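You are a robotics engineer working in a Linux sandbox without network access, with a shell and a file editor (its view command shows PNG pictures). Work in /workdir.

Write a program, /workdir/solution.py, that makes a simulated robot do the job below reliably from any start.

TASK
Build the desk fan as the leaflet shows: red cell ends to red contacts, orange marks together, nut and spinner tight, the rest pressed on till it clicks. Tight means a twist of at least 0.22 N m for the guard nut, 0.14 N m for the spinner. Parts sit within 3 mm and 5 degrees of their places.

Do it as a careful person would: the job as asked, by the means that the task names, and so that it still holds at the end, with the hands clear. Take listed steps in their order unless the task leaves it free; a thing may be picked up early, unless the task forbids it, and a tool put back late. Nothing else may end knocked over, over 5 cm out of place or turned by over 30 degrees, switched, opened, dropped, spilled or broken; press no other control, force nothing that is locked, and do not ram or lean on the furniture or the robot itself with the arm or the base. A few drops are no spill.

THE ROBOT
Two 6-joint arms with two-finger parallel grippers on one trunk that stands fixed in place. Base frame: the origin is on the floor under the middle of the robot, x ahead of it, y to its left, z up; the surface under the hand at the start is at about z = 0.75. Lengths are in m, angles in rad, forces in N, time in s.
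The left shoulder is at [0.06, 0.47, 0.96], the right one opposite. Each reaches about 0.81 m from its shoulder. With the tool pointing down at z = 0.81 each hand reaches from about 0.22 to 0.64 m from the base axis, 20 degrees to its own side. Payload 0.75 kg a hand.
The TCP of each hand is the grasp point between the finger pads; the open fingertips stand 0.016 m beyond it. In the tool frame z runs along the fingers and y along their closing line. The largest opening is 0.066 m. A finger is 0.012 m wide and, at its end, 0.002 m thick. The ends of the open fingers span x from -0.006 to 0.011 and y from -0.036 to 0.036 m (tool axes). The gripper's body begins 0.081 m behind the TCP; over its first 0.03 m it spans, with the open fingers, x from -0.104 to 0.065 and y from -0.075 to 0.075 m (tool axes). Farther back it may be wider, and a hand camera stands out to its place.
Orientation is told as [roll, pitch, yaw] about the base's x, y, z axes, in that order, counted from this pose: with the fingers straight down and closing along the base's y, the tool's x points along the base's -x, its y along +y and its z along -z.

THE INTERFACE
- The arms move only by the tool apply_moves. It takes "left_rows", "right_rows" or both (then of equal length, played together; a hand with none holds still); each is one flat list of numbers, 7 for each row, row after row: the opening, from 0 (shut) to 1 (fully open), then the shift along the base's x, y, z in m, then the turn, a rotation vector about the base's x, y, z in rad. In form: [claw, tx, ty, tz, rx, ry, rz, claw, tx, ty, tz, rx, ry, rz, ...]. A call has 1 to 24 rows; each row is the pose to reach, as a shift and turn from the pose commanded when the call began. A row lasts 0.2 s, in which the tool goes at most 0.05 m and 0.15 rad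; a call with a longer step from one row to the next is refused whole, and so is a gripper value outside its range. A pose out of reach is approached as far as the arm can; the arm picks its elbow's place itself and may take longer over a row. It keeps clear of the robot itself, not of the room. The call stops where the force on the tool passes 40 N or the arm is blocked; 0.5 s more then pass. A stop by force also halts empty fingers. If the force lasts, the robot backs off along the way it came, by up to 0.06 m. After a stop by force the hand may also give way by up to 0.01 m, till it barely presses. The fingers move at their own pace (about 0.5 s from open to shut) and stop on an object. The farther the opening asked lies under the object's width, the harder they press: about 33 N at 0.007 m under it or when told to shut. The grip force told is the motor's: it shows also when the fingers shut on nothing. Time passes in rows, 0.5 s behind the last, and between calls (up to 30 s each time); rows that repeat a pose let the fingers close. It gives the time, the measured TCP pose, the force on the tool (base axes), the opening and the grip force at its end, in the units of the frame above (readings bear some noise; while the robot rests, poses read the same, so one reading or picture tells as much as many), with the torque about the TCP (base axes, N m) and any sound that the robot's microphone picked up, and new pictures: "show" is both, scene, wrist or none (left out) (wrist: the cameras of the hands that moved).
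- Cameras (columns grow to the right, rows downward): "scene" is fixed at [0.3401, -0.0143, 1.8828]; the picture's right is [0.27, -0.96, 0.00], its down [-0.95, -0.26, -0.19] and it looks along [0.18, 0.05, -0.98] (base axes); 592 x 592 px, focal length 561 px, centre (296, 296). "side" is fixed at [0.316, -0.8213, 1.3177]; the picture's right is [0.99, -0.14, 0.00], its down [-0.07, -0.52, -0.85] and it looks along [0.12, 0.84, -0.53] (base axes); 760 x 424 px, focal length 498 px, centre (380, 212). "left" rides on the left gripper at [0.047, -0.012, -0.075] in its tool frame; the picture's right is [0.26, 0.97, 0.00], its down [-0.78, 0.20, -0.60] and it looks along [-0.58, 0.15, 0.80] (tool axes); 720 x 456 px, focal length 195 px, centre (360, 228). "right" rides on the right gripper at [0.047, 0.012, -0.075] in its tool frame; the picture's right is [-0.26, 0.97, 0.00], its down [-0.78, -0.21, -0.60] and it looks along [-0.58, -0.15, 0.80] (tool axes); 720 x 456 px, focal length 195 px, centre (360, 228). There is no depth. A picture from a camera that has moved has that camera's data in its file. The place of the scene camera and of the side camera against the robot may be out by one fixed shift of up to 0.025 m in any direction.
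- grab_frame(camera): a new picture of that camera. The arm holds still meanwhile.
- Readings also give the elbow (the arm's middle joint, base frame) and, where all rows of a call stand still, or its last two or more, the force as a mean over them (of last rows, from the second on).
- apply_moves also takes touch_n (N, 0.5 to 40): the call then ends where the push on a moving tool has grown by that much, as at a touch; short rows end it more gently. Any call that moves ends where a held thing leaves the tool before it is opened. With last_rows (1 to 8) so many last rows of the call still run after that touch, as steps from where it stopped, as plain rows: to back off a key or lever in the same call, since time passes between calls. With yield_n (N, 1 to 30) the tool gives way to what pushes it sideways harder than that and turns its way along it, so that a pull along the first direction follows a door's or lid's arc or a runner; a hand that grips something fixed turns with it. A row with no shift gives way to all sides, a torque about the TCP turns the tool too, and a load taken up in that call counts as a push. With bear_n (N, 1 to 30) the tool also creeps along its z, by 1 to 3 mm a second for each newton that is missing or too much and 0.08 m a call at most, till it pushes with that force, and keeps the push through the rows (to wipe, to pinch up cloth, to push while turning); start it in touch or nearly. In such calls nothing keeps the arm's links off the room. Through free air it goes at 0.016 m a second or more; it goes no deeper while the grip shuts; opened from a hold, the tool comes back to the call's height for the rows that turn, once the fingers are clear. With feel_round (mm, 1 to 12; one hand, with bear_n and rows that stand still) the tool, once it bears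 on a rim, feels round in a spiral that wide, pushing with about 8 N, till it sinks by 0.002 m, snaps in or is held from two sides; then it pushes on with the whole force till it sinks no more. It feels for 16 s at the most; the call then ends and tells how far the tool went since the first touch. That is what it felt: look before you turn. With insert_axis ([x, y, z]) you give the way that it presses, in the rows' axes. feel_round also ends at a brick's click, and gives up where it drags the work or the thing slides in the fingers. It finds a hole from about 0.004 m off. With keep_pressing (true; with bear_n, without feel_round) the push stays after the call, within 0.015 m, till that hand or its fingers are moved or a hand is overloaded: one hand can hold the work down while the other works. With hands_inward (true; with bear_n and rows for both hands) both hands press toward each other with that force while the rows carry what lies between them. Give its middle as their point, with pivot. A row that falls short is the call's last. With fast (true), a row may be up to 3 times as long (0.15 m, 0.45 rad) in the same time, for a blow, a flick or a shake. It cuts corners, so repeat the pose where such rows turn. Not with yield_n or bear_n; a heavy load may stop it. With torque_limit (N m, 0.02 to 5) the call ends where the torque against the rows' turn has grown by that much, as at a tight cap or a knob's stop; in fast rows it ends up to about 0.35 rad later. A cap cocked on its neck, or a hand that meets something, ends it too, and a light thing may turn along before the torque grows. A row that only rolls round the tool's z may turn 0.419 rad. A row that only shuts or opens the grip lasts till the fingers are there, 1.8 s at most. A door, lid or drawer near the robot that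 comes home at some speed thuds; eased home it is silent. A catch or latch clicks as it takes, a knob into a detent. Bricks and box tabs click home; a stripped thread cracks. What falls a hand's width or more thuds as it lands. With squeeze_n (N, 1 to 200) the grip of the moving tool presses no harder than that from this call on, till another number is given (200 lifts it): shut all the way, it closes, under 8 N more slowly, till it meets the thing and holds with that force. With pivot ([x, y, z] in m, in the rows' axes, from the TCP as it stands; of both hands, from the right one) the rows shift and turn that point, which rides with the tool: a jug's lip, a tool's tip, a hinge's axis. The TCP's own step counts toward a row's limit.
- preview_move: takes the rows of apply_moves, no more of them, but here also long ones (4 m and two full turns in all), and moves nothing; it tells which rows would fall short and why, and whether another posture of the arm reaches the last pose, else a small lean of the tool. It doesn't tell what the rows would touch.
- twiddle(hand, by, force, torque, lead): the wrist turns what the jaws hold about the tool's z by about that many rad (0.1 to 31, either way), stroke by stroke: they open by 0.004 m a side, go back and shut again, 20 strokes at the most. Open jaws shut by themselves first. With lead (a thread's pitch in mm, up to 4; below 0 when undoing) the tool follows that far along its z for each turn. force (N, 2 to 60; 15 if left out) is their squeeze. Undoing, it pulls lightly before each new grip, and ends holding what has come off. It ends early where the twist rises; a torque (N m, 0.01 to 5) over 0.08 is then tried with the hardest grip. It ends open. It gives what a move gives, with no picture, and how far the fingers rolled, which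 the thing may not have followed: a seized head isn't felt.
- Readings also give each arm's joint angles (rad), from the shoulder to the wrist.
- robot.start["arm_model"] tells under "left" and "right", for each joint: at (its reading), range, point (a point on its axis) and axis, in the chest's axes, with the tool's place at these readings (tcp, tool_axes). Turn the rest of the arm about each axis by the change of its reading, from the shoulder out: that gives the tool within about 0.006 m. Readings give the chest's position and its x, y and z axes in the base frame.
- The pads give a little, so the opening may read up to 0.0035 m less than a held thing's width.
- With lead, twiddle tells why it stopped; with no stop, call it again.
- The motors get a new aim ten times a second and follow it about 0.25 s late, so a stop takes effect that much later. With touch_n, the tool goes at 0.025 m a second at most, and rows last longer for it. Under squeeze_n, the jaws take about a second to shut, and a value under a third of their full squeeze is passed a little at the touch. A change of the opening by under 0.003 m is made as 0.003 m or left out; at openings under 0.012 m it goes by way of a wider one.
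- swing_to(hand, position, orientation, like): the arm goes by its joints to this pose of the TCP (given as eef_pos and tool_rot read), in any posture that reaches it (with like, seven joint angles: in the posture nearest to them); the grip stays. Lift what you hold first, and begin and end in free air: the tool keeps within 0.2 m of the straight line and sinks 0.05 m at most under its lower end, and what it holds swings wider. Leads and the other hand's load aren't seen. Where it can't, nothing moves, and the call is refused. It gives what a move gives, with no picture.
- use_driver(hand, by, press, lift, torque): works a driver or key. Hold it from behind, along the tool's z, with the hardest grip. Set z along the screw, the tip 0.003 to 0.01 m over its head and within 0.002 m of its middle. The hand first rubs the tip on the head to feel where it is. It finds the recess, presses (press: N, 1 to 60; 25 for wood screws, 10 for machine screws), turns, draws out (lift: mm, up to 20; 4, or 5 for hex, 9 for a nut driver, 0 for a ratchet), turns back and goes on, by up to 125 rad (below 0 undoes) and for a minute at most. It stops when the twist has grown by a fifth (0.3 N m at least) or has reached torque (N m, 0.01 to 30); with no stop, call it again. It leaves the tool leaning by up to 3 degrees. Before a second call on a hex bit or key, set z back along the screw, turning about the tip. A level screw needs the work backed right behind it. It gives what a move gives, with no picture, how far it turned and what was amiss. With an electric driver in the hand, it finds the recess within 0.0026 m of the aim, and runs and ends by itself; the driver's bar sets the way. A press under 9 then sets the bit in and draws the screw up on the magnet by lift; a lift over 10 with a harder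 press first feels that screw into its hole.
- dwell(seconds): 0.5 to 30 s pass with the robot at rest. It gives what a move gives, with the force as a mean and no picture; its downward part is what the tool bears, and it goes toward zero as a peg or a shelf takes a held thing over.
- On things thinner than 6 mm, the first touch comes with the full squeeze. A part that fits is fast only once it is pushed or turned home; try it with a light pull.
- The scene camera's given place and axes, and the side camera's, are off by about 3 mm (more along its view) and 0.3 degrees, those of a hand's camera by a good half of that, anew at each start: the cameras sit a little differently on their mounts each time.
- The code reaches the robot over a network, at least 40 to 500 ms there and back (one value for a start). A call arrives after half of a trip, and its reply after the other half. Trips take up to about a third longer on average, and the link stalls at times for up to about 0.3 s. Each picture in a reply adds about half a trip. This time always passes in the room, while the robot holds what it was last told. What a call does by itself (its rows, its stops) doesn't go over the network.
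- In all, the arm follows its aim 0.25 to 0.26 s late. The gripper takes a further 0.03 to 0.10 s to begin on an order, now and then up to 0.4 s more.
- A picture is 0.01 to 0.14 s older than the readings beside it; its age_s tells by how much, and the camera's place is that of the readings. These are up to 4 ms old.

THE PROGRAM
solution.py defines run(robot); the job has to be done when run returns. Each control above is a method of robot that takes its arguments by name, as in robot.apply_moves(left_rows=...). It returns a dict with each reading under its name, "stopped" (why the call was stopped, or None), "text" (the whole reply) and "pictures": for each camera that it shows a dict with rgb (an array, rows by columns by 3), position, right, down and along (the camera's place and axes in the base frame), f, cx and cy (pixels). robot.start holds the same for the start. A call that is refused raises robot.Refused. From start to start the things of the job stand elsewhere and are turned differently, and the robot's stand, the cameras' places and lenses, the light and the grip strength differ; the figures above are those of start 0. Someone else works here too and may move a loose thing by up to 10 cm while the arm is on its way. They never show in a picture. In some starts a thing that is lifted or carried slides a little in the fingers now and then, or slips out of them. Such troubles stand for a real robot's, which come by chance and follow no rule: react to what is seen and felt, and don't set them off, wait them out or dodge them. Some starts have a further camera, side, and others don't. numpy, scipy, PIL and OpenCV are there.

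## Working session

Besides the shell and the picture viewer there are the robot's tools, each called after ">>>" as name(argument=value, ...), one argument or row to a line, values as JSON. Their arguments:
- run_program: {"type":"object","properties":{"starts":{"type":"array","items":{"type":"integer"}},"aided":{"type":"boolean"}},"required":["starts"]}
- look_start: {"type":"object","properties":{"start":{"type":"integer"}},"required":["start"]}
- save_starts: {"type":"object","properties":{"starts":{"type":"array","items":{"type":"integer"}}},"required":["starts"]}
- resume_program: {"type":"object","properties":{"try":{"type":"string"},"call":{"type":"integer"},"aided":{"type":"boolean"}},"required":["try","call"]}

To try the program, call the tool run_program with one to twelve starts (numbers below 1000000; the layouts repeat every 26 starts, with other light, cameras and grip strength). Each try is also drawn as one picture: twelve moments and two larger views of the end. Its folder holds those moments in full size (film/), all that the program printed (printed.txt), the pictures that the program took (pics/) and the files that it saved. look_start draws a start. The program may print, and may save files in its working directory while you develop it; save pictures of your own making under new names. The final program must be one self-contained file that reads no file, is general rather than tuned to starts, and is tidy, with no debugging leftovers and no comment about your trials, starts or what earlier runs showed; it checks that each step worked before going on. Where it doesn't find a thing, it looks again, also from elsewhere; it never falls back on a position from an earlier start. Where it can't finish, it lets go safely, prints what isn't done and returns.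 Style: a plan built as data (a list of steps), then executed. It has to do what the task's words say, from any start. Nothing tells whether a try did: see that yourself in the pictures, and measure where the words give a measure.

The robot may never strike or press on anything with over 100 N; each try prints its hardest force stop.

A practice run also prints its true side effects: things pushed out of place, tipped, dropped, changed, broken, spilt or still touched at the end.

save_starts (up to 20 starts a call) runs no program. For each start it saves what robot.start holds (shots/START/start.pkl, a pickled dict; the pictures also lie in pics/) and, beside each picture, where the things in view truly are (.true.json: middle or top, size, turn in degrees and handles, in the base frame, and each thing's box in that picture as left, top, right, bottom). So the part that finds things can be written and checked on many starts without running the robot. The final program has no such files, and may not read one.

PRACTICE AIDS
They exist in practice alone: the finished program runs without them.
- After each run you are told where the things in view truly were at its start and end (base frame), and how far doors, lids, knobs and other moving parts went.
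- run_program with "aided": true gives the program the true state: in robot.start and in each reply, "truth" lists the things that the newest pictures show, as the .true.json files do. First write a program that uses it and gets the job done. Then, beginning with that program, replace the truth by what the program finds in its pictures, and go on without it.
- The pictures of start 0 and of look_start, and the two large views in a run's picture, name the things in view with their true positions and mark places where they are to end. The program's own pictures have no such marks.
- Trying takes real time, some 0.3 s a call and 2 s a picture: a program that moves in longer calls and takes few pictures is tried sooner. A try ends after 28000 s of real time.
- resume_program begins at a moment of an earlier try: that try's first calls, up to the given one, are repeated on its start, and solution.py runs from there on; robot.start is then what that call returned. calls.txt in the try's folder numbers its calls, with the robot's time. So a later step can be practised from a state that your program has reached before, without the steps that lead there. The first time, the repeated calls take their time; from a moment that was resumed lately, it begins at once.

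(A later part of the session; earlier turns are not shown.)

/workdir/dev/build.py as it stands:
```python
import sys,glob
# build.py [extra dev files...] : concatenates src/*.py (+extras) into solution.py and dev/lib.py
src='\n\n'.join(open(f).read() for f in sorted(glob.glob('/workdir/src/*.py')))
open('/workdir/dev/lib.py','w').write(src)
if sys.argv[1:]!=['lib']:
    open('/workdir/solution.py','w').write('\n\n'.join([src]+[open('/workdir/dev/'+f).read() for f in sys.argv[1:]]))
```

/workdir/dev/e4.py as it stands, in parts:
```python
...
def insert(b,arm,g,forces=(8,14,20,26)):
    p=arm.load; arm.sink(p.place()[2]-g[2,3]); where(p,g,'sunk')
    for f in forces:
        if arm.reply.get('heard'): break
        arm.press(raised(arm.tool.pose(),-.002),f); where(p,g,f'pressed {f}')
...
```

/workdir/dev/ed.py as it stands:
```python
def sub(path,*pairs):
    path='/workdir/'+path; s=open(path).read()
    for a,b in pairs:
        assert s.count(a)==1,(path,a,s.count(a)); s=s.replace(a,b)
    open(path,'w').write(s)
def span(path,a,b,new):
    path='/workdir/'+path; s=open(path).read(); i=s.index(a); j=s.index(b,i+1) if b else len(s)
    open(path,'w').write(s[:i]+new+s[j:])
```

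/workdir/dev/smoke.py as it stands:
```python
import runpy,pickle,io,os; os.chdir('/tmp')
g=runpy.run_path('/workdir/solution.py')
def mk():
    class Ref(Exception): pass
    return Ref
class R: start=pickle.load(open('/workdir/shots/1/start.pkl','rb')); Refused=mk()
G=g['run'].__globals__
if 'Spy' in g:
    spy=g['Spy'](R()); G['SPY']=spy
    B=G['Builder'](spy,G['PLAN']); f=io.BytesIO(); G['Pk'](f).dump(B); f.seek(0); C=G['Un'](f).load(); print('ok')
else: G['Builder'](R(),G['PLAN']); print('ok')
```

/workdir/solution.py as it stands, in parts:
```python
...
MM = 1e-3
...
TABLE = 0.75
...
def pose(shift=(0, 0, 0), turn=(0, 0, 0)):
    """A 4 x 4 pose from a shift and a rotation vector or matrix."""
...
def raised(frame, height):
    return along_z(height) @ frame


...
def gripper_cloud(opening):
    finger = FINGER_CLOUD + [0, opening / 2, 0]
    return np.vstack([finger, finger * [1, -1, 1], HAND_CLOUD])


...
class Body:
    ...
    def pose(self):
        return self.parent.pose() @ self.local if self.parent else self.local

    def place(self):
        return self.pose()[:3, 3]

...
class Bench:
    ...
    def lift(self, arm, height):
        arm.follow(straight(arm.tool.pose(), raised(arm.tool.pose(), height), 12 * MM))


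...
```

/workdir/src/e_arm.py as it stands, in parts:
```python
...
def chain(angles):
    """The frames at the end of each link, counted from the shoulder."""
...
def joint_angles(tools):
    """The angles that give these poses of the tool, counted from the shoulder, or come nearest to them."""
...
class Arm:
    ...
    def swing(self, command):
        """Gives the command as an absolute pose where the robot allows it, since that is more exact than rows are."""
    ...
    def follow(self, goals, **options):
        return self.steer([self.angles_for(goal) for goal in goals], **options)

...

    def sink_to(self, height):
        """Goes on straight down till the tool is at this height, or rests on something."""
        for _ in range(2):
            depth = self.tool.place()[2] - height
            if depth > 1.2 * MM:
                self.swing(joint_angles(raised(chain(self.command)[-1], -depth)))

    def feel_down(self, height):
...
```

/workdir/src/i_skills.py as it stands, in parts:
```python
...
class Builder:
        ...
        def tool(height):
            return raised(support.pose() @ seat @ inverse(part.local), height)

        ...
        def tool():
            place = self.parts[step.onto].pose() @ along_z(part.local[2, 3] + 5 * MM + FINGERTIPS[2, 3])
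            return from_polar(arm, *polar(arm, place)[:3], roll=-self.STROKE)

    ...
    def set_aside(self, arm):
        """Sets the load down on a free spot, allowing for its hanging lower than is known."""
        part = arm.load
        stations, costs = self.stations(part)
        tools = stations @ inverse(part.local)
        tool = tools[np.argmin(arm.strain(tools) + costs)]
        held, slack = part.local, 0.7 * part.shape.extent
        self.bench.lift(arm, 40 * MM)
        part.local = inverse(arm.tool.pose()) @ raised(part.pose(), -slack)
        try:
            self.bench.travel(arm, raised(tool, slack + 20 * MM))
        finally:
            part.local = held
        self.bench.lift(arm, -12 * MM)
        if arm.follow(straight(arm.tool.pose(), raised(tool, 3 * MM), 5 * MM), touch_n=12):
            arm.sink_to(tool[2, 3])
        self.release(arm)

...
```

```bash
cd /workdir && sed -n 1,150p src/e_arm.py; sed -n 230,289p src/e_arm.py; sed -n 205,229p src/b_shapes.py
```

```text
# ---------------------------------------------------------------- the arms

LINKS = (0.0, 0.3059, 0.3, 0.0, 0.0, 0.2)
AXES = np.eye(3)[[2, 1, 1, 2, 1, 2]]
ROLL = np.eye(6)[5] * DEG
JOINTS_FROM = np.array([-2.9, -1.5, 0.25, -1.2, 0.2, -2.8])
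JOINTS_TO = np.array([2.9, 1.39, 2.7, 1.2, 2.12, 2.8])


def chain(angles):
    """The frames at the end of each link, counted from the shoulder."""
    frames = [np.eye(4)]
    for axis, angle, link in zip(AXES, angles, LINKS):
        step = pose(turn=axis * angle)
        step[:3, 3] = step[:3, 2] * link
        frames.append(frames[-1] @ step)
    return frames


def joint_angles(tools):
    """The angles that give these poses of the tool, counted from the shoulder, or come nearest to them."""
    upper, fore = LINKS[1:3]
    x, y, z, place = np.moveaxis(tools[..., :3, :], -1, 0)
    wrist = place - LINKS[5] * z
    waist = heading(wrist)
    elbow = np.arccos(np.clip((length(wrist) ** 2 - upper ** 2 - fore ** 2) / (2 * upper * fore), -1, 1))
    lift = (np.arctan2(length(wrist[..., :2]), wrist[..., 2])
            - np.arctan2(fore * np.sin(elbow), upper + fore * np.cos(elbow)))
    aside = np.stack([-np.sin(waist), np.cos(waist), 0 * waist], -1)
    along = np.cross(aside, UP) * np.sin(lift + elbow)[..., None] + UP * np.cos(lift + elbow)[..., None]
    twist = np.arctan2((z * aside).sum(-1), (z * np.cross(aside, along)).sum(-1))
    bend = np.arccos(np.clip((z * along).sum(-1), -1, 1))
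    roll = np.arctan2((y * along).sum(-1), -(x * along).sum(-1))
    return np.stack([waist, lift, elbow, twist, bend, roll], -1)


def levers_of(angles):
    """How far the elbow, the wrist and the tool stand out from the joint before each."""
    return np.take(LINKS, [1, 2, 5]) * np.sin(np.cumsum(angles[[1, 2, 4]]))


def sag_of(angles):
    """How far each joint hangs beyond its command under the arm's weight."""
    upper, fore, hand = levers_of(angles)
    return np.array([0, 2.6 * (upper + fore) + 0.5 * hand - 0.15, 0.42 + 0.6 * hand, 0, 1.6 * hand, 0]) * DEG


def play_of(angles):
    """How far each joint's command has to lead to overcome its friction."""
    return np.array([0.14, 0.28 + 1.17 * levers_of(angles)[:2].sum(), 0.42, 0.2, 0.28, 0.15]) * DEG


def give_of(angles):
    """How far each joint's command has to lead for the tool to press straight down with 1 N."""
    upper, fore, hand = levers_of(angles)
    return np.array([0, 0.3 * (upper + fore + hand), 0.27 * (fore + hand), 0, 1.5 * hand, 0]) * DEG


def rows_between(start, end):
    """Joint commands from behind `start` up to `end`, near enough to each other to make one row each."""
    step = difference(chain(start)[-1], chain(end)[-1])
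    bending = abs(end[2] - start[2]) / (0.11 * max(min(end[2], start[2]), 0.15))
    turn = max(length(step[3:]), abs(end[5] - start[5]))
    return list(np.linspace(start, end, 2 + int(max(length(step[:3]) / 0.045, turn / 0.14, bending)))[1:])


class Joints(Body):
    """The links of an arm. Its six unknown numbers are the errors of the joints' readings."""

    def __init__(self, belief, parent):
        super().__init__(belief, parent, pose(), np.array([0.7, 0.7, 0.7, 2, 2, 2]) * DEG)
        self.angles, self.errors = np.zeros(6), np.zeros(6)

    def nudge(self, change):
        self.errors = self.errors + change
        self.local = chain(self.angles + self.errors)[-1]

    def own_jacobian(self):
        frames = self.parent.pose() @ np.array(chain(self.angles + self.errors)[:-1])
        axes = np.einsum("nij,nj->ni", frames[:, :3, :3], AXES)
        return np.c_[np.cross(frames[:, :3, 3], axes), axes].T


class Arm:
    """One arm. Poses given to it and taken from it are true poses in the room, as far as they are known.

    handicap: what speaks against its working on the fan, where a washed-out camera can't tell the parts apart.
    """

    SLACK = spread(0.4, 0.15)

    def __init__(self, robot, belief, hand):
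        self.robot, self.hand = robot, hand
        self.side = 1 if hand == "left" else -1
        self.senses = np.where(AXES[:, 2], -self.side, 1)
        self.shoulder = np.add(robot.start["arm_model"][hand]["point"][1], robot.start["chest position"])
        self.stand = Body(belief, None, pose(self.shoulder), spread(8, 0.4))
        self.joints = Joints(belief, self.stand)
        self.tool = Body(belief, self.joints, pose(), self.SLACK)
        self.opening = FULL_OPENING
        self.load, self.load_width = None, 0.0
        self.sounds = []
        self.note(robot.start)
        self.mount = inverse(self.tool.pose()) @ View.told_pose(robot.start["pictures"][hand])
        self.camera = Body(belief, self.tool, self.mount, spread(2.2, 0.2))
        self.first_view = View(robot.start["pictures"][hand], self.camera)
        self.handicap = 12 * self.first_view.glare()
        self.last_look = self.tool.pose()
        self.command = self.joints.angles - sag_of(self.joints.angles)
        self.trim = np.zeros(6)

    def note(self, reply):
        self.reply = reply
        self.sounds += re.findall("snap|click|pop|crack", str(reply.get("heard")))
        self.width = reply[self.hand + "_gripper_width"]
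        turn = Rotation.from_euler("xyz", reply[self.hand + "_tool_rot"]).as_matrix()
        self.note_pose(pose(reply[self.hand + "_eef_pos"], turn) @ about_y(np.pi))

    def moved_by(self, reply, command):
        """Takes note of a move's outcome. Tells whether it ran to its end."""
        self.note(reply)
        self.command = self.joints.angles if reply["stopped"] else command
        if self.load and (self.width < self.load_width - 4 * MM or "left the tool" in str(reply["stopped"])):
            self.load_width = 0.0
            raise Trouble(f"the {self.load.name} slipped in the {self.hand} hand")
        return not reply["stopped"]

    def note_pose(self, told):
        self.joints.angles = joint_angles(pose(-self.shoulder) @ told)
        self.joints.nudge(0)

    def angles_for(self, goal):
        """What the joints read when the tool is truly at the goal."""
        return joint_angles(inverse(self.stand.pose()) @ goal @ inverse(self.tool.local)) - self.joints.errors

    def strain(self, goals):
        """How awkward these poses are for the arm; infinite where it can't work."""
        angles = self.angles_for(raised(goals, 20 * MM))
        _, _, elbow, twist, bend, roll = np.moveaxis(abs(angles), -1, 0)
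        strain = (5 * ramp(elbow, 1, 0.2) ** 2 + twist ** 2 + 1.5 * ramp(bend, 0.6, 0.2) ** 2 + 0.1 * roll ** 2
                  + 2 * ramp(roll, 2, 3) + 1.5 * np.arccos(np.clip(-goals[..., 2, 2], -1, 1)))
        over_table = (goals[..., 2, :3] @ HAND_CORNERS.T).min(-1) + goals[..., 2, 3] - TABLE
        fits = ((angles > JOINTS_FROM) & (angles < JOINTS_TO)).all(-1) & (over_table > 5 * MM)
        return np.where(fits, strain + 2 * ramp(over_table, 9 * MM, 5 * MM), np.inf)

    def rest_command(self, angles):
        """The command under which the joints rest at these angles."""
        return angles - sag_of(angles) + self.trim

    def swing(self, command):
        return self.sounds[-1:] in (["snap"], ["click"])

    def press(self, goal, force):
        """Aims at the goal and beyond it, so as to press straight down with the force."""
        wanted = self.angles_for(goal)
        end = self.rest_command(wanted) + (force + 3) * give_of(wanted)
        return self.send([*np.linspace(self.command, end, 6)[1:], end])

    def relax(self):
        """Takes all push off the tool where it stands."""
        return self.send(np.linspace(self.command, self.rest_command(self.joints.angles), 4)[1:])

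    def pause(self):
        return self.send([self.command] * 3)

    def set_opening(self, opening, **options):
        self.opening = min(opening, FULL_OPENING)
        return self.send([self.command], **options)

    def view(self):
        """A picture of the hand's camera, with the gripper left out."""
        picture = self.robot.grab_frame(camera=self.hand)["pictures"][self.hand]
        self.note_pose(View.told_pose(picture) @ inverse(self.mount))
        view = View(picture, self.camera)
        step = difference(self.last_look, self.tool.pose())
        kept = 0.95 * np.exp(-length(step[:3]) / 0.15 - length(step[3:]))
        self.tool.nudge((kept - 1) * difference(pose(), self.tool.local))
        self.tool.scale_doubt(kept)
        self.last_look = self.tool.pose()
        self.tool.loosen(self.last_look, self.SLACK * np.sqrt(1 - kept ** 2))
        view.open = self.window(self.width)
        return view

    def window(self, opening):
        """A mask of the pixels that the gripper leaves free at this opening."""
        fingers = [(piece + [0, opening / 2, 0]) * [1, side, 1] for side in (-1, 1) for piece in FINGER_PIECES]
        view = self.first_view
        return view.open * view.outside(moved(self.tool.pose(), piece) for piece in [RAIL, *fingers])

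    def sees_patch(self, shape, holds):
        """For each hold on a part, the share of its patch that the camera shows."""
        pixels = self.first_view.project(placed(self.tool.pose() @ np.linalg.inv(holds), shape.sign))
        hidden = np.array([shape.hides(shape.sign, eye) for eye in (holds @ self.mount)[:, :3, 3]])
        return (View.sample(self.window(shape.grip.width * MM), pixels) * ~hidden).mean(1)

    def clouds(self):
        """Clouds of points whose hulls hold the upper arm, the forearm and the hand."""
        joints = [moved(self.stand.pose(), frame[:3, 3]) for frame in chain(self.joints.angles)[1:4]]
        ball = 55 * MM * np.vstack([circle(1, 0, 8), UP, -UP])
        return [*(np.vstack([start + ball, end + ball]) for start, end in zip(joints, joints[1:])),
                moved(self.tool.pose(), gripper_cloud(self.width))]


class Fingers:
    """The open fingers of an arm, in the guise of a part: their edges tell how its camera sits."""

    def __init__(self, arm):
        edges = [(FINGER_EDGES + [0, arm.width / 2, 0]) * [1, side, 1] for side in (-1, 1)]
        self.shape = Shape([(0, -200), (1, -200), (0, -201)], rings=[], grip=None, lines=np.vstack(edges) / MM)
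        self.pose, self.jacobian = arm.tool.pose, arm.tool.jacobian
    [(7, 0, 17), (7.5, 2.6, 17), (-2.7, 0, 17), (-2.7, 2.6, 17), (-29.5, 7.5, -52), (17, 20, -27), (18.3, 8, -58)],
    [(15, 19, -20), (18.8, 6.5, -39), (25, 8, -50), (24, 30, -42), (27, 32, -52), (18.3, 9, -60), (22, 32, -62)],
    [(-29.5, 7.5, -52), (18.3, 8, -58), (20, 32, -62), (18, 12, -78), (-30, 12, -80), (18, 34, -78)])]
RAIL = np.array([(x, y, z) for x in (-40, 22) for y in (-80, 80) for z in (-74, -84)]) * MM


def box_points(xs, ys, zs, pitch):
    """Points on the faces of a box whose ranges are given in mm."""
    grid = np.stack(np.meshgrid(*(np.linspace(a, b, 2 + int((b - a) / pitch)) for a, b in (xs, ys, zs))), -1)
    grid = grid.reshape(-1, 3)
    return grid[((grid == grid.min(0)) | (grid == grid.max(0))).any(1)] * MM


FINGER_CLOUD = np.array([(x, y, 16 - back) for back in (0, 5, 10, 17, 25, 35, 45, 57, 70, 85)
                         for x in (-3 - 0.36 * back, 2 - 0.08 * back, 7.5 + 0.22 * back)
                         for y in (0.09 * back, 2.5 + 0.41 * back)]) * MM
HAND_BOXES = [((-60, 35), (-78, 78), (-125, -73)), ((-130, 68), (-40, 40), (-125, -73))]
HAND_CORNERS = np.vstack([box_points(*box, np.inf) for box in HAND_BOXES])
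WRIST_CLOUD = box_points((-45, 45), (-45, 45), (-240, -150), 30)
HAND_CLOUD = np.vstack([*(box_points(*box, 15) for box in HAND_BOXES), WRIST_CLOUD])


def gripper_cloud(opening):
    finger = FINGER_CLOUD + [0, opening / 2, 0]
    return np.vstack([finger, finger * [1, -1, 1], HAND_CLOUD])
```

```bash
cd /workdir && cat dev/R; cat dev/S; grep -n -i "force\|stopped" runs/062_start236/calls.txt | head -20; dev/S 062_start236 | tr '|' '\n' | sed -n 1,60p
```

```text
#!/bin/bash
# R run from to : log lines of these calls
d=/workdir/runs/$1
awk -v a=$2 -v b=$3 '/^[0-9]/{n=$1} n>=a&&n<=b' $d/log.txt | grep -v grab_frame | sed 's/ \[[0-9.]*s\]$//; s/  */ /g; s/\[ /[/g; s/, /,/g; s/ t=[0-9.]*//; s/\.0\([],]\)/\1/g' | cut -c1-${W:-200}
#!/bin/bash
# S run[_startN] [pattern] : summary lines
case $1 in *_*) g=$1;; *) g="$1*";; esac
for d in $(ls -d /workdir/runs/$g); do echo; echo -n "## ${d##*/}: "; grep '  @ ' $d/log.txt | grep -E "${2:-.}" | grep -v 'refit base None' | sed 's/  @ //; s/  */ /g; s/\[ /[/g; s/ \]/]/g; s/\.0)/)/g' | cut -c1-${W:-160} | tr '\n' '|' | sed 's/|\([0-9]* ==\)/\n\1/g'; done

## 062_start236: 0 == base t=0
3 overview missing ['base', 'cell1', 'cell2', 'lid'] -> []
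27 take spinner l RELAY 1.3 57/0/0/3 > 39/0/0/9
53 take base r RELAY 3.4 54/0/0/-97 > 54/0/0/18
58 refit base 0.03 443 [0. 0. 0. -0. -0. -0.] vs truth 
58 TROUBLE the base is not where it was
64 adopt base 0.94 [445.2 -29.6 750.] tilt 0 []
64 overview missing ['base'] -> []
67 take base r RELAY 3.6 53/0/0/-46 > 54/0/0/18
89 == first cell t=192
90 take cell1 l 3.3 43/0/0/53 > 51/0/0/-103
113 laid [0.7 -0.7 0.2]
120 inspect cell1 [0.1 -0.4 0.6] err ['snap']
121 == second cell t=245
122 take cell2 r 3.3 48/-10/2/82 > 51/0/0/16
144 laid [0.7 7.3 5.1]
148 refit cell2 0.78 109 [-0.1 0.2 9.7 3.2 -3.8 -0.6] vs truth 
150 refit base 0.3 376 [1.8 1.2 24.1 5.8 -1.9 -0.4] vs truth 
150 TROUBLE the second cell has turned in the fingers
165 adopt cell2 0.75 [322.5 -449.6 759.] tilt 90 []
165 overview missing ['cell2'] -> []
168 adopt cell2 1.08 [322.5 -448.7 759.] tilt 90 []
168 take cell2 r 5.9 27/0/0/22 > 51/0/0/16
188 refit cell2 0.68 131 [-0.6 -0.3 1.8 4.4 -5.3 -0.5] vs truth 
190 refit base 0.42 411 [1.4 -2.6 13.1 -0.9 -6.8 -2.1] vs truth 
190 TROUBLE the second cell does not go on
204 adopt cell2 0.76 [317.8 -450. 759.] tilt 90 []
204 overview missing ['cell2'] -> []
207 adopt cell2 1.07 [318.4 -449.4 759.] tilt 90 []
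207 take cell2 r 7.6 26/0/0/4 > 51/9/-29/18
227 laid [1.1 2.5 1.2]
232 inspect cell2 [0.3 4.6 2.5] err []
232 tamp
237 inspect cell2 [0.4 6.4 0.8] err ['snap']
248 inspect cell2 [0.1 1.8 0.5] err ['snap']
249 == lid t=475
250 take lid l 2.3 62/16/3/12 > 55/5/-15/-71
271 laid [1. 0.9 0.2]
276 inspect lid [0.1 1. 0.1] err []
276 tamp
278 inspect lid [0.3 0.9 0.1] err []
289 inspect lid [0.3 -0.2 0.1] err ['snap']
290 == speed wheel t=533
291 take wheel l 2.0 36/0/0/0 > 56/0/0/-16
316 laid [2.4 -0.4 1.2]
323 inspect wheel [0.2 -0.6 0.4] err ['snap']
324 == column t=580
325 take column r 1.3 48/0/0/-2 > 52/0/0/2
347 laid [0.9 0.6 0.6]
354 inspect column [0.2 -1.1 0.5] err ['snap']
355 == motor pod t=630
356 take pod r 0.0 40/0/0/3 > 52/0/0/3
376 laid [1.1 0.5 0.2]
383 inspect pod [0.3 -1. 0.2] err ['snap']
384 == deep guard t=668
385 take deep l 0.6 57/0/0/-80 > 51/0/0/-24
412 laid [0.2 -0.1 0.6]
417 inspect deep [0.1 -0.3 0.1] err []
418 == guard nut t=721
```

```bash
cd /workdir && sed -n 1,200p src/b_shapes.py
```

```text
# ---------------------------------------------------------------- shapes of the parts

@dataclass(frozen=True)
class Grip:
    """Where the fingertips go on a part, in mm.

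    width: between them; low: their height on the part if they come from its top;
    high: the same if they come from its foot; aside: how far off its axis, for a rim.
    """
    width: float
    low: float
    high: float = 0.0
    aside: float = 0.0

    def holds(self, tilts, depth=5):
        """Poses of the tool in the part's frame, all round it, at these tilts (degrees) from its axis."""
        frames, rolls = [], spins(180 if max(tilts) > 90 else 360)
        for tilt in tilts:
            height = np.interp(tilt, [0, 50, 130, 180], [self.low, self.low + 3.5, self.high - 3.5, self.high])
            for aside in {self.aside, -self.aside}:
                tips = np.array([depth * np.sin(tilt * DEG), aside, height]) * MM
                frames.extend(pose(tips, (0, np.pi - tilt * DEG, 0)) @ rolls @ inverse(FINGERTIPS))
        return (spins(10)[:, None] @ np.array(frames)).reshape(-1, 4, 4)


class Shape:
    """A part as a solid of revolution about z. Measures are given in mm.

    profile: corners (r, z) of its section; rings: circles (r, z) that show as
    edges; walls: cylinders (r, from z, to z) whose outlines show; lines: further
    edges, as polylines; lumps: balls (x, y, z, r) that stand out of the section;
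    paint: its main colour; marks: places (x, y, z, colour) that tell it from others;
    sign: points on a patch of the first mark's colour that tells which way round it is;
    period: after how many degrees of turning it looks the same again.
    """

    MARGIN = 60

    def __init__(self, profile, rings, grip, walls=(), lines=(), lumps=(), paint="pale", marks=(), sign=(), period=1):
        self.paint, self.marks, self.period, self.grip = paint, marks, period, grip
        self.sign = np.reshape(sign, (-1, 3)) * MM
        self.profile = np.array(profile, float) * MM
        self.rings = np.reshape(rings, (-1, 2)) * MM
        self.walls = np.reshape(walls, (-1, 3)) * MM
        self.bars = np.reshape([pair for line in lines for pair in zip(line, line[1:])], (-1, 2, 3)) * MM
        self.lumps = np.reshape(lumps, (-1, 4)) * MM
        self.radius, self.top = self.profile.max(0)
        self.foot = self.profile[:, 1].min()
        self.small = self.radius < 30 * MM
        self.extent = length(self.profile).max()
        corners = np.round((self.profile - [0, self.foot]) / MM).astype(np.int32) + [0, self.MARGIN]
        air = np.ones(tuple(corners.max(0)[::-1] + self.MARGIN), np.uint8)
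        cv2.fillPoly(air, [corners], 0)
        self.gaps = cv2.distanceTransform(air, cv2.DIST_L2, 5) * MM
        self.cloud = np.vstack([circle(r, z, 8 + int(r / (3 * MM))) for r, z in self.profile])
        z, r = np.nonzero(air == 0)
        random = np.random.default_rng(0)
        some, angle = random.choice(len(r), 150, p=r / r.sum()), random.uniform(0, 2 * np.pi, 150)
        r, z = r[some] * MM, (z[some] - self.MARGIN) * MM + self.foot
        self.filling = np.c_[r * np.cos(angle), r * np.sin(angle), z]
        self.middle = z.mean()

    def resting(self, x, y, tilt=0.0, direction=0.0):
        """The part's pose on the table, with its middle over (x, y) and its axis tilted toward the direction."""
        height = np.max(self.profile @ [np.sin(tilt), -np.cos(tilt)]) + self.middle * np.cos(tilt)
        return pose((x, y, TABLE + height), direction * UP) @ about_y(tilt) @ along_z(-self.middle)

    def gap(self, points):
        """How far points are from the part, up to MARGIN."""
        row = np.clip((points[..., 2] - self.foot) / MM + self.MARGIN + 0.5, 0, self.gaps.shape[0] - 1)
        column = np.minimum(np.hypot(points[..., 0], points[..., 1]) / MM + 0.5, self.gaps.shape[1] - 1)
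        gap = self.gaps[row.astype(int), column.astype(int)]
        for lump in self.lumps:
            gap = np.minimum(gap, length(points - lump[:3]) - lump[3])
        return gap

    def hides(self, points, eye):
        """Which of the points lie behind the part as seen from the eye."""
        distance = length(eye - points)[:, None]
        ray = (eye - points) / distance
        (r0, z0), (r1, z1) = self.profile.T, np.roll(self.profile, -1, 0).T
        rise = np.where(abs(z1 - z0) < 1e-6, 1e-6, z1 - z0)
        slope = (r1 - r0) / rise
        radius, growth = r0 + slope * (points[:, 2:] - z0), slope * ray[:, 2:]
        a = (ray[:, :2] ** 2).sum(1, keepdims=True) - growth ** 2
        b = (points[:, :2] * ray[:, :2]).sum(1, keepdims=True) - radius * growth
        c = (points[:, :2] ** 2).sum(1, keepdims=True) - radius ** 2
        square = b * b - a * c
        hidden = np.zeros(len(points), bool)
        for sign in (-1, 1):
            way = (sign * np.sqrt(np.maximum(square, 0)) - b) / (a + 1e-18)
            share = (points[:, 2:] + way * ray[:, 2:] - z0) / rise
            hidden |= ((square > 0) & (way > 0.4 * MM) & (way < distance) & (share >= 0) & (share <= 1)).any(1)
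        return hidden

    def edges(self, eye, pitch):
        """Points about `pitch` apart on the edges that the eye sees, and the edges' directions."""
        points, directions = [], []
        for r, z in self.rings:
            points.append(circle(r, z, int(np.clip(2 * np.pi * r / pitch, 12, 120))))
            directions.append(np.cross(UP, points[-1]))
        aside = length(eye[:2])
        for r, low, high in self.walls:
            if aside < 1.1 * r:
                continue
            count = int(max(1, (high - low) / pitch * aside / length(eye - low * UP)))
            heights = low + (high - low) * (np.arange(count) + 0.5) / count
            for angle in heading(eye) + np.array([-1, 1]) * np.arccos(r / aside):
                points.append(np.outer(heights, UP) + [r * np.cos(angle), r * np.sin(angle), 0])
                directions.append(np.tile(UP, (count, 1)))
        for start, end in self.bars:
            count = int(max(1, length(end - start) / pitch))
            points.append(start + np.outer((np.arange(count) + 0.5) / count, end - start))
            directions.append(np.tile(end - start, (count, 1)))
        points, directions = np.vstack(points), np.vstack(directions)
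        seen = ~self.hides(points, eye)
        return points[seen], directions[seen]


def rectangle(x0, x1, y0, y1, z):
    return [(x0, y0, z), (x1, y0, z), (x1, y1, z), (x0, y1, z), (x0, y0, z)]


def hoop(radius, z, x, y):
    return circle(radius, z, 16, x, y)[[*range(16), 0]]


BLADE = np.array([(20.7, -7.3, 4.1), (36.1, -13.8, 3.2), (47.8, -16.4, 2.6), (56, -13.8, 2.9), (62.7, -6.1, 4),
                  (65.9, 9.3, 6.6), (60.9, 26.9, 10.1), (52.4, 35.4, 12.8), (46, 34.5, 14.1), (34.8, 18.8, 13.7),
                  (26, 11.1, 13)])

BASE = Shape(
    [(0, 0), (68, 0), (70, 2), (70, 26), (68, 26), (67, 25), (67, 5), (16, 5), (16, 24), (13, 24), (12, 23),
     (12, 5), (0, 5)],
    rings=[(70, 26), (67, 25), (67, 5), (16, 5), (16, 24), (12, 23), (70, 2)],
    walls=[(70, 2, 26), (16, 5, 24)],
    lines=[rectangle(23.5, 58.5, -17.3, 17.3, 7), hoop(11, 17, -42, 0)],
    lumps=[(x, y, 16, 6) for x in (-35, 35) for y in (-43, 43)],
    paint="blue", marks=[(-35, -38, 20, "red"), (-35, 38, 20, "red"), (0, -71.5, 25, "red"), (-42, 0, 17, "pale"),
                         (50, -10, 7, "green"), (32, 10, 7, "green")],
    period=360, grip=Grip(3, 9, 16, 68.5))
CELL = Shape(
    [(0, -32.5), (9, -32.5), (9, 32.5), (0, 32.5)],
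    rings=[(9, -32.5), (9, -23.6), (9, 32.5)], walls=[(9, -32.5, 32.5)],
    paint="lime", marks=[(-7, 0, -28, "red"), (-7, 0, 28, "lime")], sign=circle(9.1, -28, 24),
    grip=Grip(18, -3.5, 3.5))
LID = Shape(
    [(14, 0), (66, 0), (66, 6), (70, 6), (70, 10), (21, 10), (21, 26), (15.5, 26), (14, 24.4)],
    rings=[(70, 10), (70, 6), (14, 24.4), (21, 26), (21, 10)],
    lines=[[(-7, -69, 10.5), (-7, -60, 10.5), (7, -60, 10.5), (7, -69, 10.5)]],
    lumps=[(46, 0, 16, 4)],
    marks=[(-3, -66, 10.5, "orange"), (3, -66, 10.5, "orange")],
    sign=[(x, y, 10.5) for x in range(-6, 7, 2) for y in (-67, -64, -61)],
    period=360, grip=Grip(42, 13, 20))
WHEEL = Shape(
    [(0, 0), (10.7, 0), (10.7, 16), (10.2, 18), (0, 18)],
    rings=[(10.7, 0), (10.2, 18), (3.5, 0)], walls=[(10.7, 0, 16)],
    paint="blue", grip=Grip(21.6, 4, 14))
COLUMN = Shape(
    [(0, 0), (10.5, 0), (12, 1.8), (12, 21), (14.2, 21), (14.2, 73), (13, 74), (9, 74), (9, 84.6), (7.5, 86), (0, 86)],
    rings=[(14.2, 73), (9, 84.6), (12, 1.8), (9, 74), (14.2, 21), (14.2, 60), (14.2, 56.4)],
    walls=[(12, 2, 20), (14.2, 21, 73), (9, 74, 84)],
    paint="blue", marks=[(0, 0, 83, "pale")], grip=Grip(28.4, 47, 45))
POD = Shape(
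    [(0, 0), (22, 0), (27, 8), (27, 44), (12, 44), (12, 61), (10, 63.5), (4, 63.5), (4, 99), (2, 101), (0, 101)],
    rings=[(9.5, 0), (22, 0), (27, 44), (12, 44), (27, 8), (12, 61), (4, 99)],
    walls=[(27, 8, 44), (12, 44, 61), (4, 64, 99)],
    paint="blue", marks=[(x, y, 58, "pale") for x in (-5, 5) for y in (-5, 5)], grip=Grip(54, 22, 30))
GUARD = Shape(
    [(12.2, 0), (58, 0), (75, 22), (75, 44), (73, 44), (72, 43), (72, 22), (57, 3), (12.2, 3)],
    rings=[(75, 44), (72, 43), (72, 22), (75, 22), (12.2, 3), (28, 3)], walls=[(75, 22, 44)],
    marks=[(0, 0, 2, "green")], grip=Grip(3, 26, 33, 73.5))
NUT = Shape(
    [(12.2, 0), (19.5, 0), (19.5, 16), (12.2, 16)],
    rings=[(12.2, 0), (19.5, 0), (19.5, 16), (12.2, 16)], walls=[(19.5, 0, 16)],
    grip=Grip(39, 4, 12))
PROPELLER = Shape(
    [(4, 0), (66, 1), (66, 2), (18, 2), (18, 23), (4, 23)],
    rings=[(18, 23), (4, 23)],
    lines=[moved(about_z(72 * DEG * k), BLADE) for k in range(5)],
    paint="any", period=72, grip=Grip(36, 14.5, 21))
SPINNER = Shape(
    [(0, 0), (13.7, 0), (13.7, 12.6), (12, 16), (0, 16)],
    rings=[(13.7, 0), (13.7, 12.6), (12, 16), (4.3, 0)], walls=[(13.7, 0, 12.6)],
    grip=Grip(27.4, 3.5, 11.5))
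DOME = Shape(
    [(69, 0), (70, 0), (71.5, 2), (71.5, 6.5), (75, 6.5), (75, 14.2), (69, 14.2), (22, 30), (22, 42), (13, 42),
     (12, 41), (12, 34.5), (0, 34.5), (0, 28), (22, 28), (69, 12)],
    rings=[(75, 6.5), (75, 14.2), (69, 14.2), (22, 42), (12, 41), (12, 34.5), (71.5, 2), (22, 30)],
    walls=[(75, 6.5, 14.2)],
    marks=[(0, 0, 38, "pale")], grip=Grip(44, 32.5, 39))
CAP = Shape(
    [(0, 0), (10.5, 0), (12, 1.5), (12, 7.5), (17, 7.5), (17, 15.3), (14, 18), (0, 18)],
    rings=[(12, 1.5), (17, 7.5), (17, 15.3), (14, 18)], walls=[(17, 7.5, 15.3)],
    paint="blue", grip=Grip(34, 8.5, 14.5))

FINGERTIPS = pose((2 * MM, 0, 16 * MM))

# One finger in the tool frame, with y counted from the face of its pad: the edges that
# locate a hand's camera, and the convex pieces that cover the finger in its pictures.
```

```bash
cd /workdir && W=260 dev/R 062_start236 148 166; echo; W=260 dev/R 062_start236 190 204
```

```text
 # tool moved [0.7 0.2 -0.2 0. 0. 0. ]
 @ 148 refit cell2 0.78 109 [-0.1 0.2 9.7 3.2 -3.8 -0.6] vs truth 
 # look 148 base:77 cell1:72 cell2:78 pod:22 deep:71 dome:67
149 r=(2,[0,5.1,8.6,43,2.1,-1.3,0]) -> p=[339,-36.9,798.6] F=[0.1,-0.2,-8] Mz=-0.02 w=14.8 g=33.2 
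 # tool moved [0.7 0.3 -0.1 -0. 0. 0. ]
 # refit base 0.78 423 [-0.2 -0.1 0.1 0.1 0.1 -0.5] vs truth 
 @ 150 refit base 0.3 376 [1.8 1.2 24.1 5.8 -1.9 -0.4] vs truth 
 @ 150 TROUBLE the second cell has turned in the fingers
 # look 150 base:77 cell1:66 cell2:66 pod:60 deep:67 dome:64
151 r=(3,[0,0,0,0,0,0,0]) -> p=[339.1,-36.4,799.4] F=[0.9,0.5,-7.4] Mz=-0.04 w=14.8 g=32.7 
152 r=(4,[0,0.6,2.2,49.8,0.6,-0.4,0.1]) -> p=[340.9,-32.6,848.4] F=[0.7,0,-7.7] Mz=0.04 w=14.8 g=32.8 
153 r=(24,[0,-23.1,-422.1,-63,-13.3,10.8,-60.2]) -> p=[321.1,-446.6,809.3] F=[1.9,0.4,4.4] Mz=-0.12 w=14.8 g=33.3 
154 r=(1,[0,0,0,0,0,0,0]) -> p=[320.7,-446.7,808.5] F=[0.1,0.7,4.6] Mz=-0.06 w=14.8 g=33.0 
155 r=(2,[0,2.8,3.9,-4,-0.2,-0.9,0.3]) -> p=[324.5,-444.7,805.8] F=[2.5,0.5,4.5] Mz=-0.05 w=14.8 g=34.0 
156 r=(10,[0,-2.2,-3.9,-36.9,0.3,0.8,-0]) touch_n=12 -> p=[321.1,-446.9,768.7] F=[0.8,0.8,4.3] Mz=-0.11 w=14.8 g=32.9 
157 swing_to -> p=[321.1,-447.1,766.8] F=[-0.9,-0.5,5.5] Mz=-0.05 w=14.8 g=33.0 {'stopped': 'stopped (right hand): the force on the tool passed its limit at 63 N c=m','stopped (right hand)': 'the force on the tool passed its limit at 63 N c=m'}
158 swing_to -> p=[321.2,-447.1,766.8] F=[-0.5,0.7,4.9] Mz=0.0 w=14.8 g=32.7 {'stopped': 'stopped (right hand): the force on the tool passed its limit at 40 N c=m','stopped (right hand)': 'the force on the tool passed its limit at 40 N c=m'}
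159 r=(3,[0,4.9,0.7,3.7,0.1,-0.9,-0]) -> p=[321.2,-447,767.1] F=[0.5,-0.5,-4.6] Mz=0.07 w=14.8 g=33.2 
160 r=(1,[32,0,0,0,0,0,0]) -> p=[320.7,-451.1,768.5] F=[-1.3,-3.8,1.3] Mz=0.11 w=30.8 g=0.1 
161 r=(5,[32,2,-2.4,55.7,0.1,-0.4,0]) -> p=[324.2,-450.3,820.5] F=[-0.6,0.8,-8.7] Mz=0.07 w=31.7 g=0.1 
162 r=(1,[66,0,0,0,0,0,0]) -> p=[324.3,-450.3,820.6] F=[0.3,0.3,0.1] Mz=-0.06 w=65.7 g=0.1 
163 r=(24,[66,-155.6,201.5,199,9.4,-4.2,72.2]) -> p=[176.3,-247.4,1023.7] F=[5.1,9,3.8] Mz=-0.01 w=65.7 g=0.0 
164 r=(11,[66,-113.6,21.8,-0.4,4.2,0.6,34.3]) -> p=[63.8,-225.5,1023.8] F=[0.4,9,4.6] Mz=0.02 w=65.7 g=0.0 
 @ 165 adopt cell2 0.75 [322.5 -449.6 759. ] tilt 90 []
 @ 165 overview missing ['cell2'] -> []
 # look 165 base:79 cell1:35 cell2:61 lid:91 wheel:75 column:73 pod:65 deep:87 nut:78 prop:94 spinner:80 dome:94 cap:93
166 r=(24,[66,253.6,-192.4,3.8,-0.7,0.2,-77]) -> p=[312.7,-418.4,1026.1] F=[-4.4,-1.2,-2.1] Mz=0.03 w=65.7 g=0.1 

 # tool moved [0.6 0.4 0.1 0. -0. 0.1]
 # refit base 0.78 405 [0.1 0.1 0.2 0.3 -0. -0.2] vs truth 
 @ 190 refit base 0.42 411 [1.4 -2.6 13.1 -0.9 -6.8 -2.1] vs truth 
 @ 190 TROUBLE the second cell does not go on
 # look 190 base:79 cell1:70 cell2:69 pod:58 deep:66 dome:65
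191 r=(3,[0,0,0,0,0,0,0]) -> p=[336.2,-40,798] F=[2.7,4.9,-8] Mz=-0.01 w=16.7 g=32.8 
192 r=(4,[0,-1.9,-0.8,40.1,-0,0.2,-0]) -> p=[334.7,-40.2,836.5] F=[-0.2,0.8,-8.6] Mz=0.04 w=16.7 g=33.4 
193 r=(24,[0,-22.2,-414.6,-41,-3.9,8.3,-39.1]) -> p=[318.1,-447.3,820.9] F=[2.9,0.2,4.3] Mz=-0.04 w=16.7 g=33.0 
194 r=(3,[0,0,-0,-9.6,-0,-0,-0]) -> p=[317.6,-448.1,811.2] F=[2.9,0.4,5.1] Mz=-0.01 w=16.7 g=32.7 
195 r=(2,[0,0.5,0.1,-11.6,0.1,-0.1,0]) -> p=[317.5,-448.1,799.4] F=[3.1,1,4.7] Mz=0.04 w=16.7 g=33.0 
196 r=(6,[0,-0.4,-0.3,-29.4,-0.1,0.1,-0.1]) touch_n=12 -> p=[318.1,-448.2,769.2] F=[2.7,-0.1,4.8] Mz=0.08 w=16.7 g=33.4 
197 swing_to -> p=[318.1,-448.2,767.7] F=[1.8,0,8.9] Mz=0.08 w=16.7 g=33.3 
198 r=(3,[0,5.2,0.4,4.2,-0,-1,0.3]) -> p=[317.6,-448.3,767.8] F=[-3.6,-1.3,-2.7] Mz=-0.09 w=16.7 g=32.9 
199 r=(1,[32,0,0,0,0,0,0]) -> p=[317.7,-448.3,767.9] F=[-0.1,-1.3,-1.5] Mz=-0.05 w=31.9 g=0.1 
200 r=(4,[32,2.6,0.3,45.8,-0,-0.5,-0.2]) -> p=[318.6,-448.4,809.2] F=[-0.8,-0.7,-9.5] Mz=-0.12 w=31.9 g=0.1 
201 r=(1,[66,0,0,0,0,0,0]) -> p=[319.2,-448,810.3] F=[1,-0.1,-8.3] Mz=0.06 w=65.9 g=0.1 
202 r=(24,[66,-153.3,198.9,208,2,-3.1,59.8]) -> p=[173.8,-249.4,1021.7] F=[4.2,8.8,4.6] Mz=0.04 w=65.9 g=0.0 
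203 r=(11,[66,-112,23.2,-0.3,1.7,-0.6,28]) -> p=[61.6,-226,1020.9] F=[0.8,9.6,4.3] Mz=-0.03 w=65.9 g=0.0 
 @ 204 adopt cell2 0.76 [317.8 -450. 759. ] tilt 90 []
 @ 204 overview missing ['cell2'] -> []
 # look 204 base:78 cell1:35 cell2:66 lid:90 wheel:75 column:73 pod:66 deep:87 nut:78 prop:94 spinner:80 dome:94 cap:93
```

```bash
cd /workdir && python - <<'E'
import sys
sys.path.insert(0,'dev')
from ed import *
sub('src/e_arm.py',('''    def sink_to(self, height):
        """Goes on straight down till the tool is at this height, or rests on something."""
        for _ in range(2):
            depth = self.tool.place()[2] - height
            if depth > 1.2 * MM:
                self.swing(joint_angles(raised(chain(self.command)[-1], -depth)))
''','''    def least_height(self):
        """The height of the tool at which the gripper all but touches the table."""
        return TABLE + 2.5 * MM - (gripper_cloud(self.width) @ self.tool.pose()[2, :3]).min()

    def sink_to(self, height):
        """Goes on straight down till the tool is at this height, or rests on something."""
        for _ in range(2):
            depth = self.tool.place()[2] - max(height, self.least_height())
            if depth < 1.2 * MM or not self.swing(joint_angles(raised(chain(self.command)[-1], -depth))):
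                break
'''))
sub('src/i_skills.py',('''        self.bench.lift(arm, -12 * MM)
        if arm.follow(''','''        self.bench.lift(arm, -12 * MM)
        tool[2, 3] = max(tool[2, 3], arm.least_height())
        if arm.follow('''))
E
python dev/build.py && python dev/smoke.py; wc -l solution.py; awk 'length>120' solution.py | wc -l; diff solution.py dev/final_059.py; grep -n -i "start [0-9]\|trial\|truth\|debug\|TODO" solution.py
```

```text
ok
2197 solution.py
0
898,901d897
<     def least_height(self):
<         """The height of the tool at which the gripper all but touches the table."""
<         return TABLE + 2.5 * MM - (gripper_cloud(self.width) @ self.tool.pose()[2, :3]).min()
< 
905,907c901,903
<             depth = self.tool.place()[2] - max(height, self.least_height())
<             if depth < 1.2 * MM or not self.swing(joint_angles(raised(chain(self.command)[-1], -depth))):
<                 break
---
>             depth = self.tool.place()[2] - height
>             if depth > 1.2 * MM:
>                 self.swing(joint_angles(raised(chain(self.command)[-1], -depth)))
1222,1224d1217
<     def chest(self):
<         return np.mean([arm.stand.place() for arm in self.arms], axis=0)
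< 
1477,1479d1469
< # The upper front edge of the robot's body lies this far ahead of the shoulders and this far below them.
< BODY_AHEAD, BODY_BELOW = 0.125, 0.125
< 
1531,1534c1521
<         ahead, _, above = np.moveaxis(points - self.bench.chest(), -1, 0)
<         before_body = np.where(above < -BODY_BELOW, ahead - BODY_AHEAD, 1).min(1)
<         cost = (4 * ramp(room, 14 * MM, 0) ** 2 + 2 * ramp(over_table, 4 * MM, 0) + 3 * ramp(overhang, 0.02, 0.06)
<                 + 20 * ramp(before_body, 24 * MM, -8 * MM) ** 2)
---
>         cost = 4 * ramp(room, 14 * MM, 0) ** 2 + 2 * ramp(over_table, 4 * MM, 0) + 3 * ramp(overhang, 0.02, 0.06)
1777c1764,1765
<         sites = self.bench.chest()[:2] + [(x, y) for x in (0.245, 0.26, 0.275) for y in (-0.045, -0.03, -0.015)]
---
>         middle = np.mean([arm.stand.place()[:2] for arm in self.bench.arms], axis=0)
>         sites = middle + [(x, y) for x in (0.245, 0.26, 0.275) for y in (-0.045, -0.03, -0.015)]
2098d2085
<         tool[2, 3] = max(tool[2, 3], arm.least_height())
566:        """The likely change of state that lays the outlines best on the picture, found by random trial."""
580:        trials = 1.3 * self.random.normal(size=(4000 if sizes.max() > 4 else 1000, 6))
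582:            fit = view.edginess(np.float32(pixels) + (np.float32(trials) @ flow.T).reshape(len(trials), -1, 2),
584:            best = trials[np.argsort((trials ** 2).sum(1) * 0.002 / blur - fit)[:40]]
585:            trials = np.repeat(best, 20, 0)
586:            trials[1:] += self.random.normal(size=trials[1:].shape) * np.minimum(0.5 * blur / sizes, 0.5)
```

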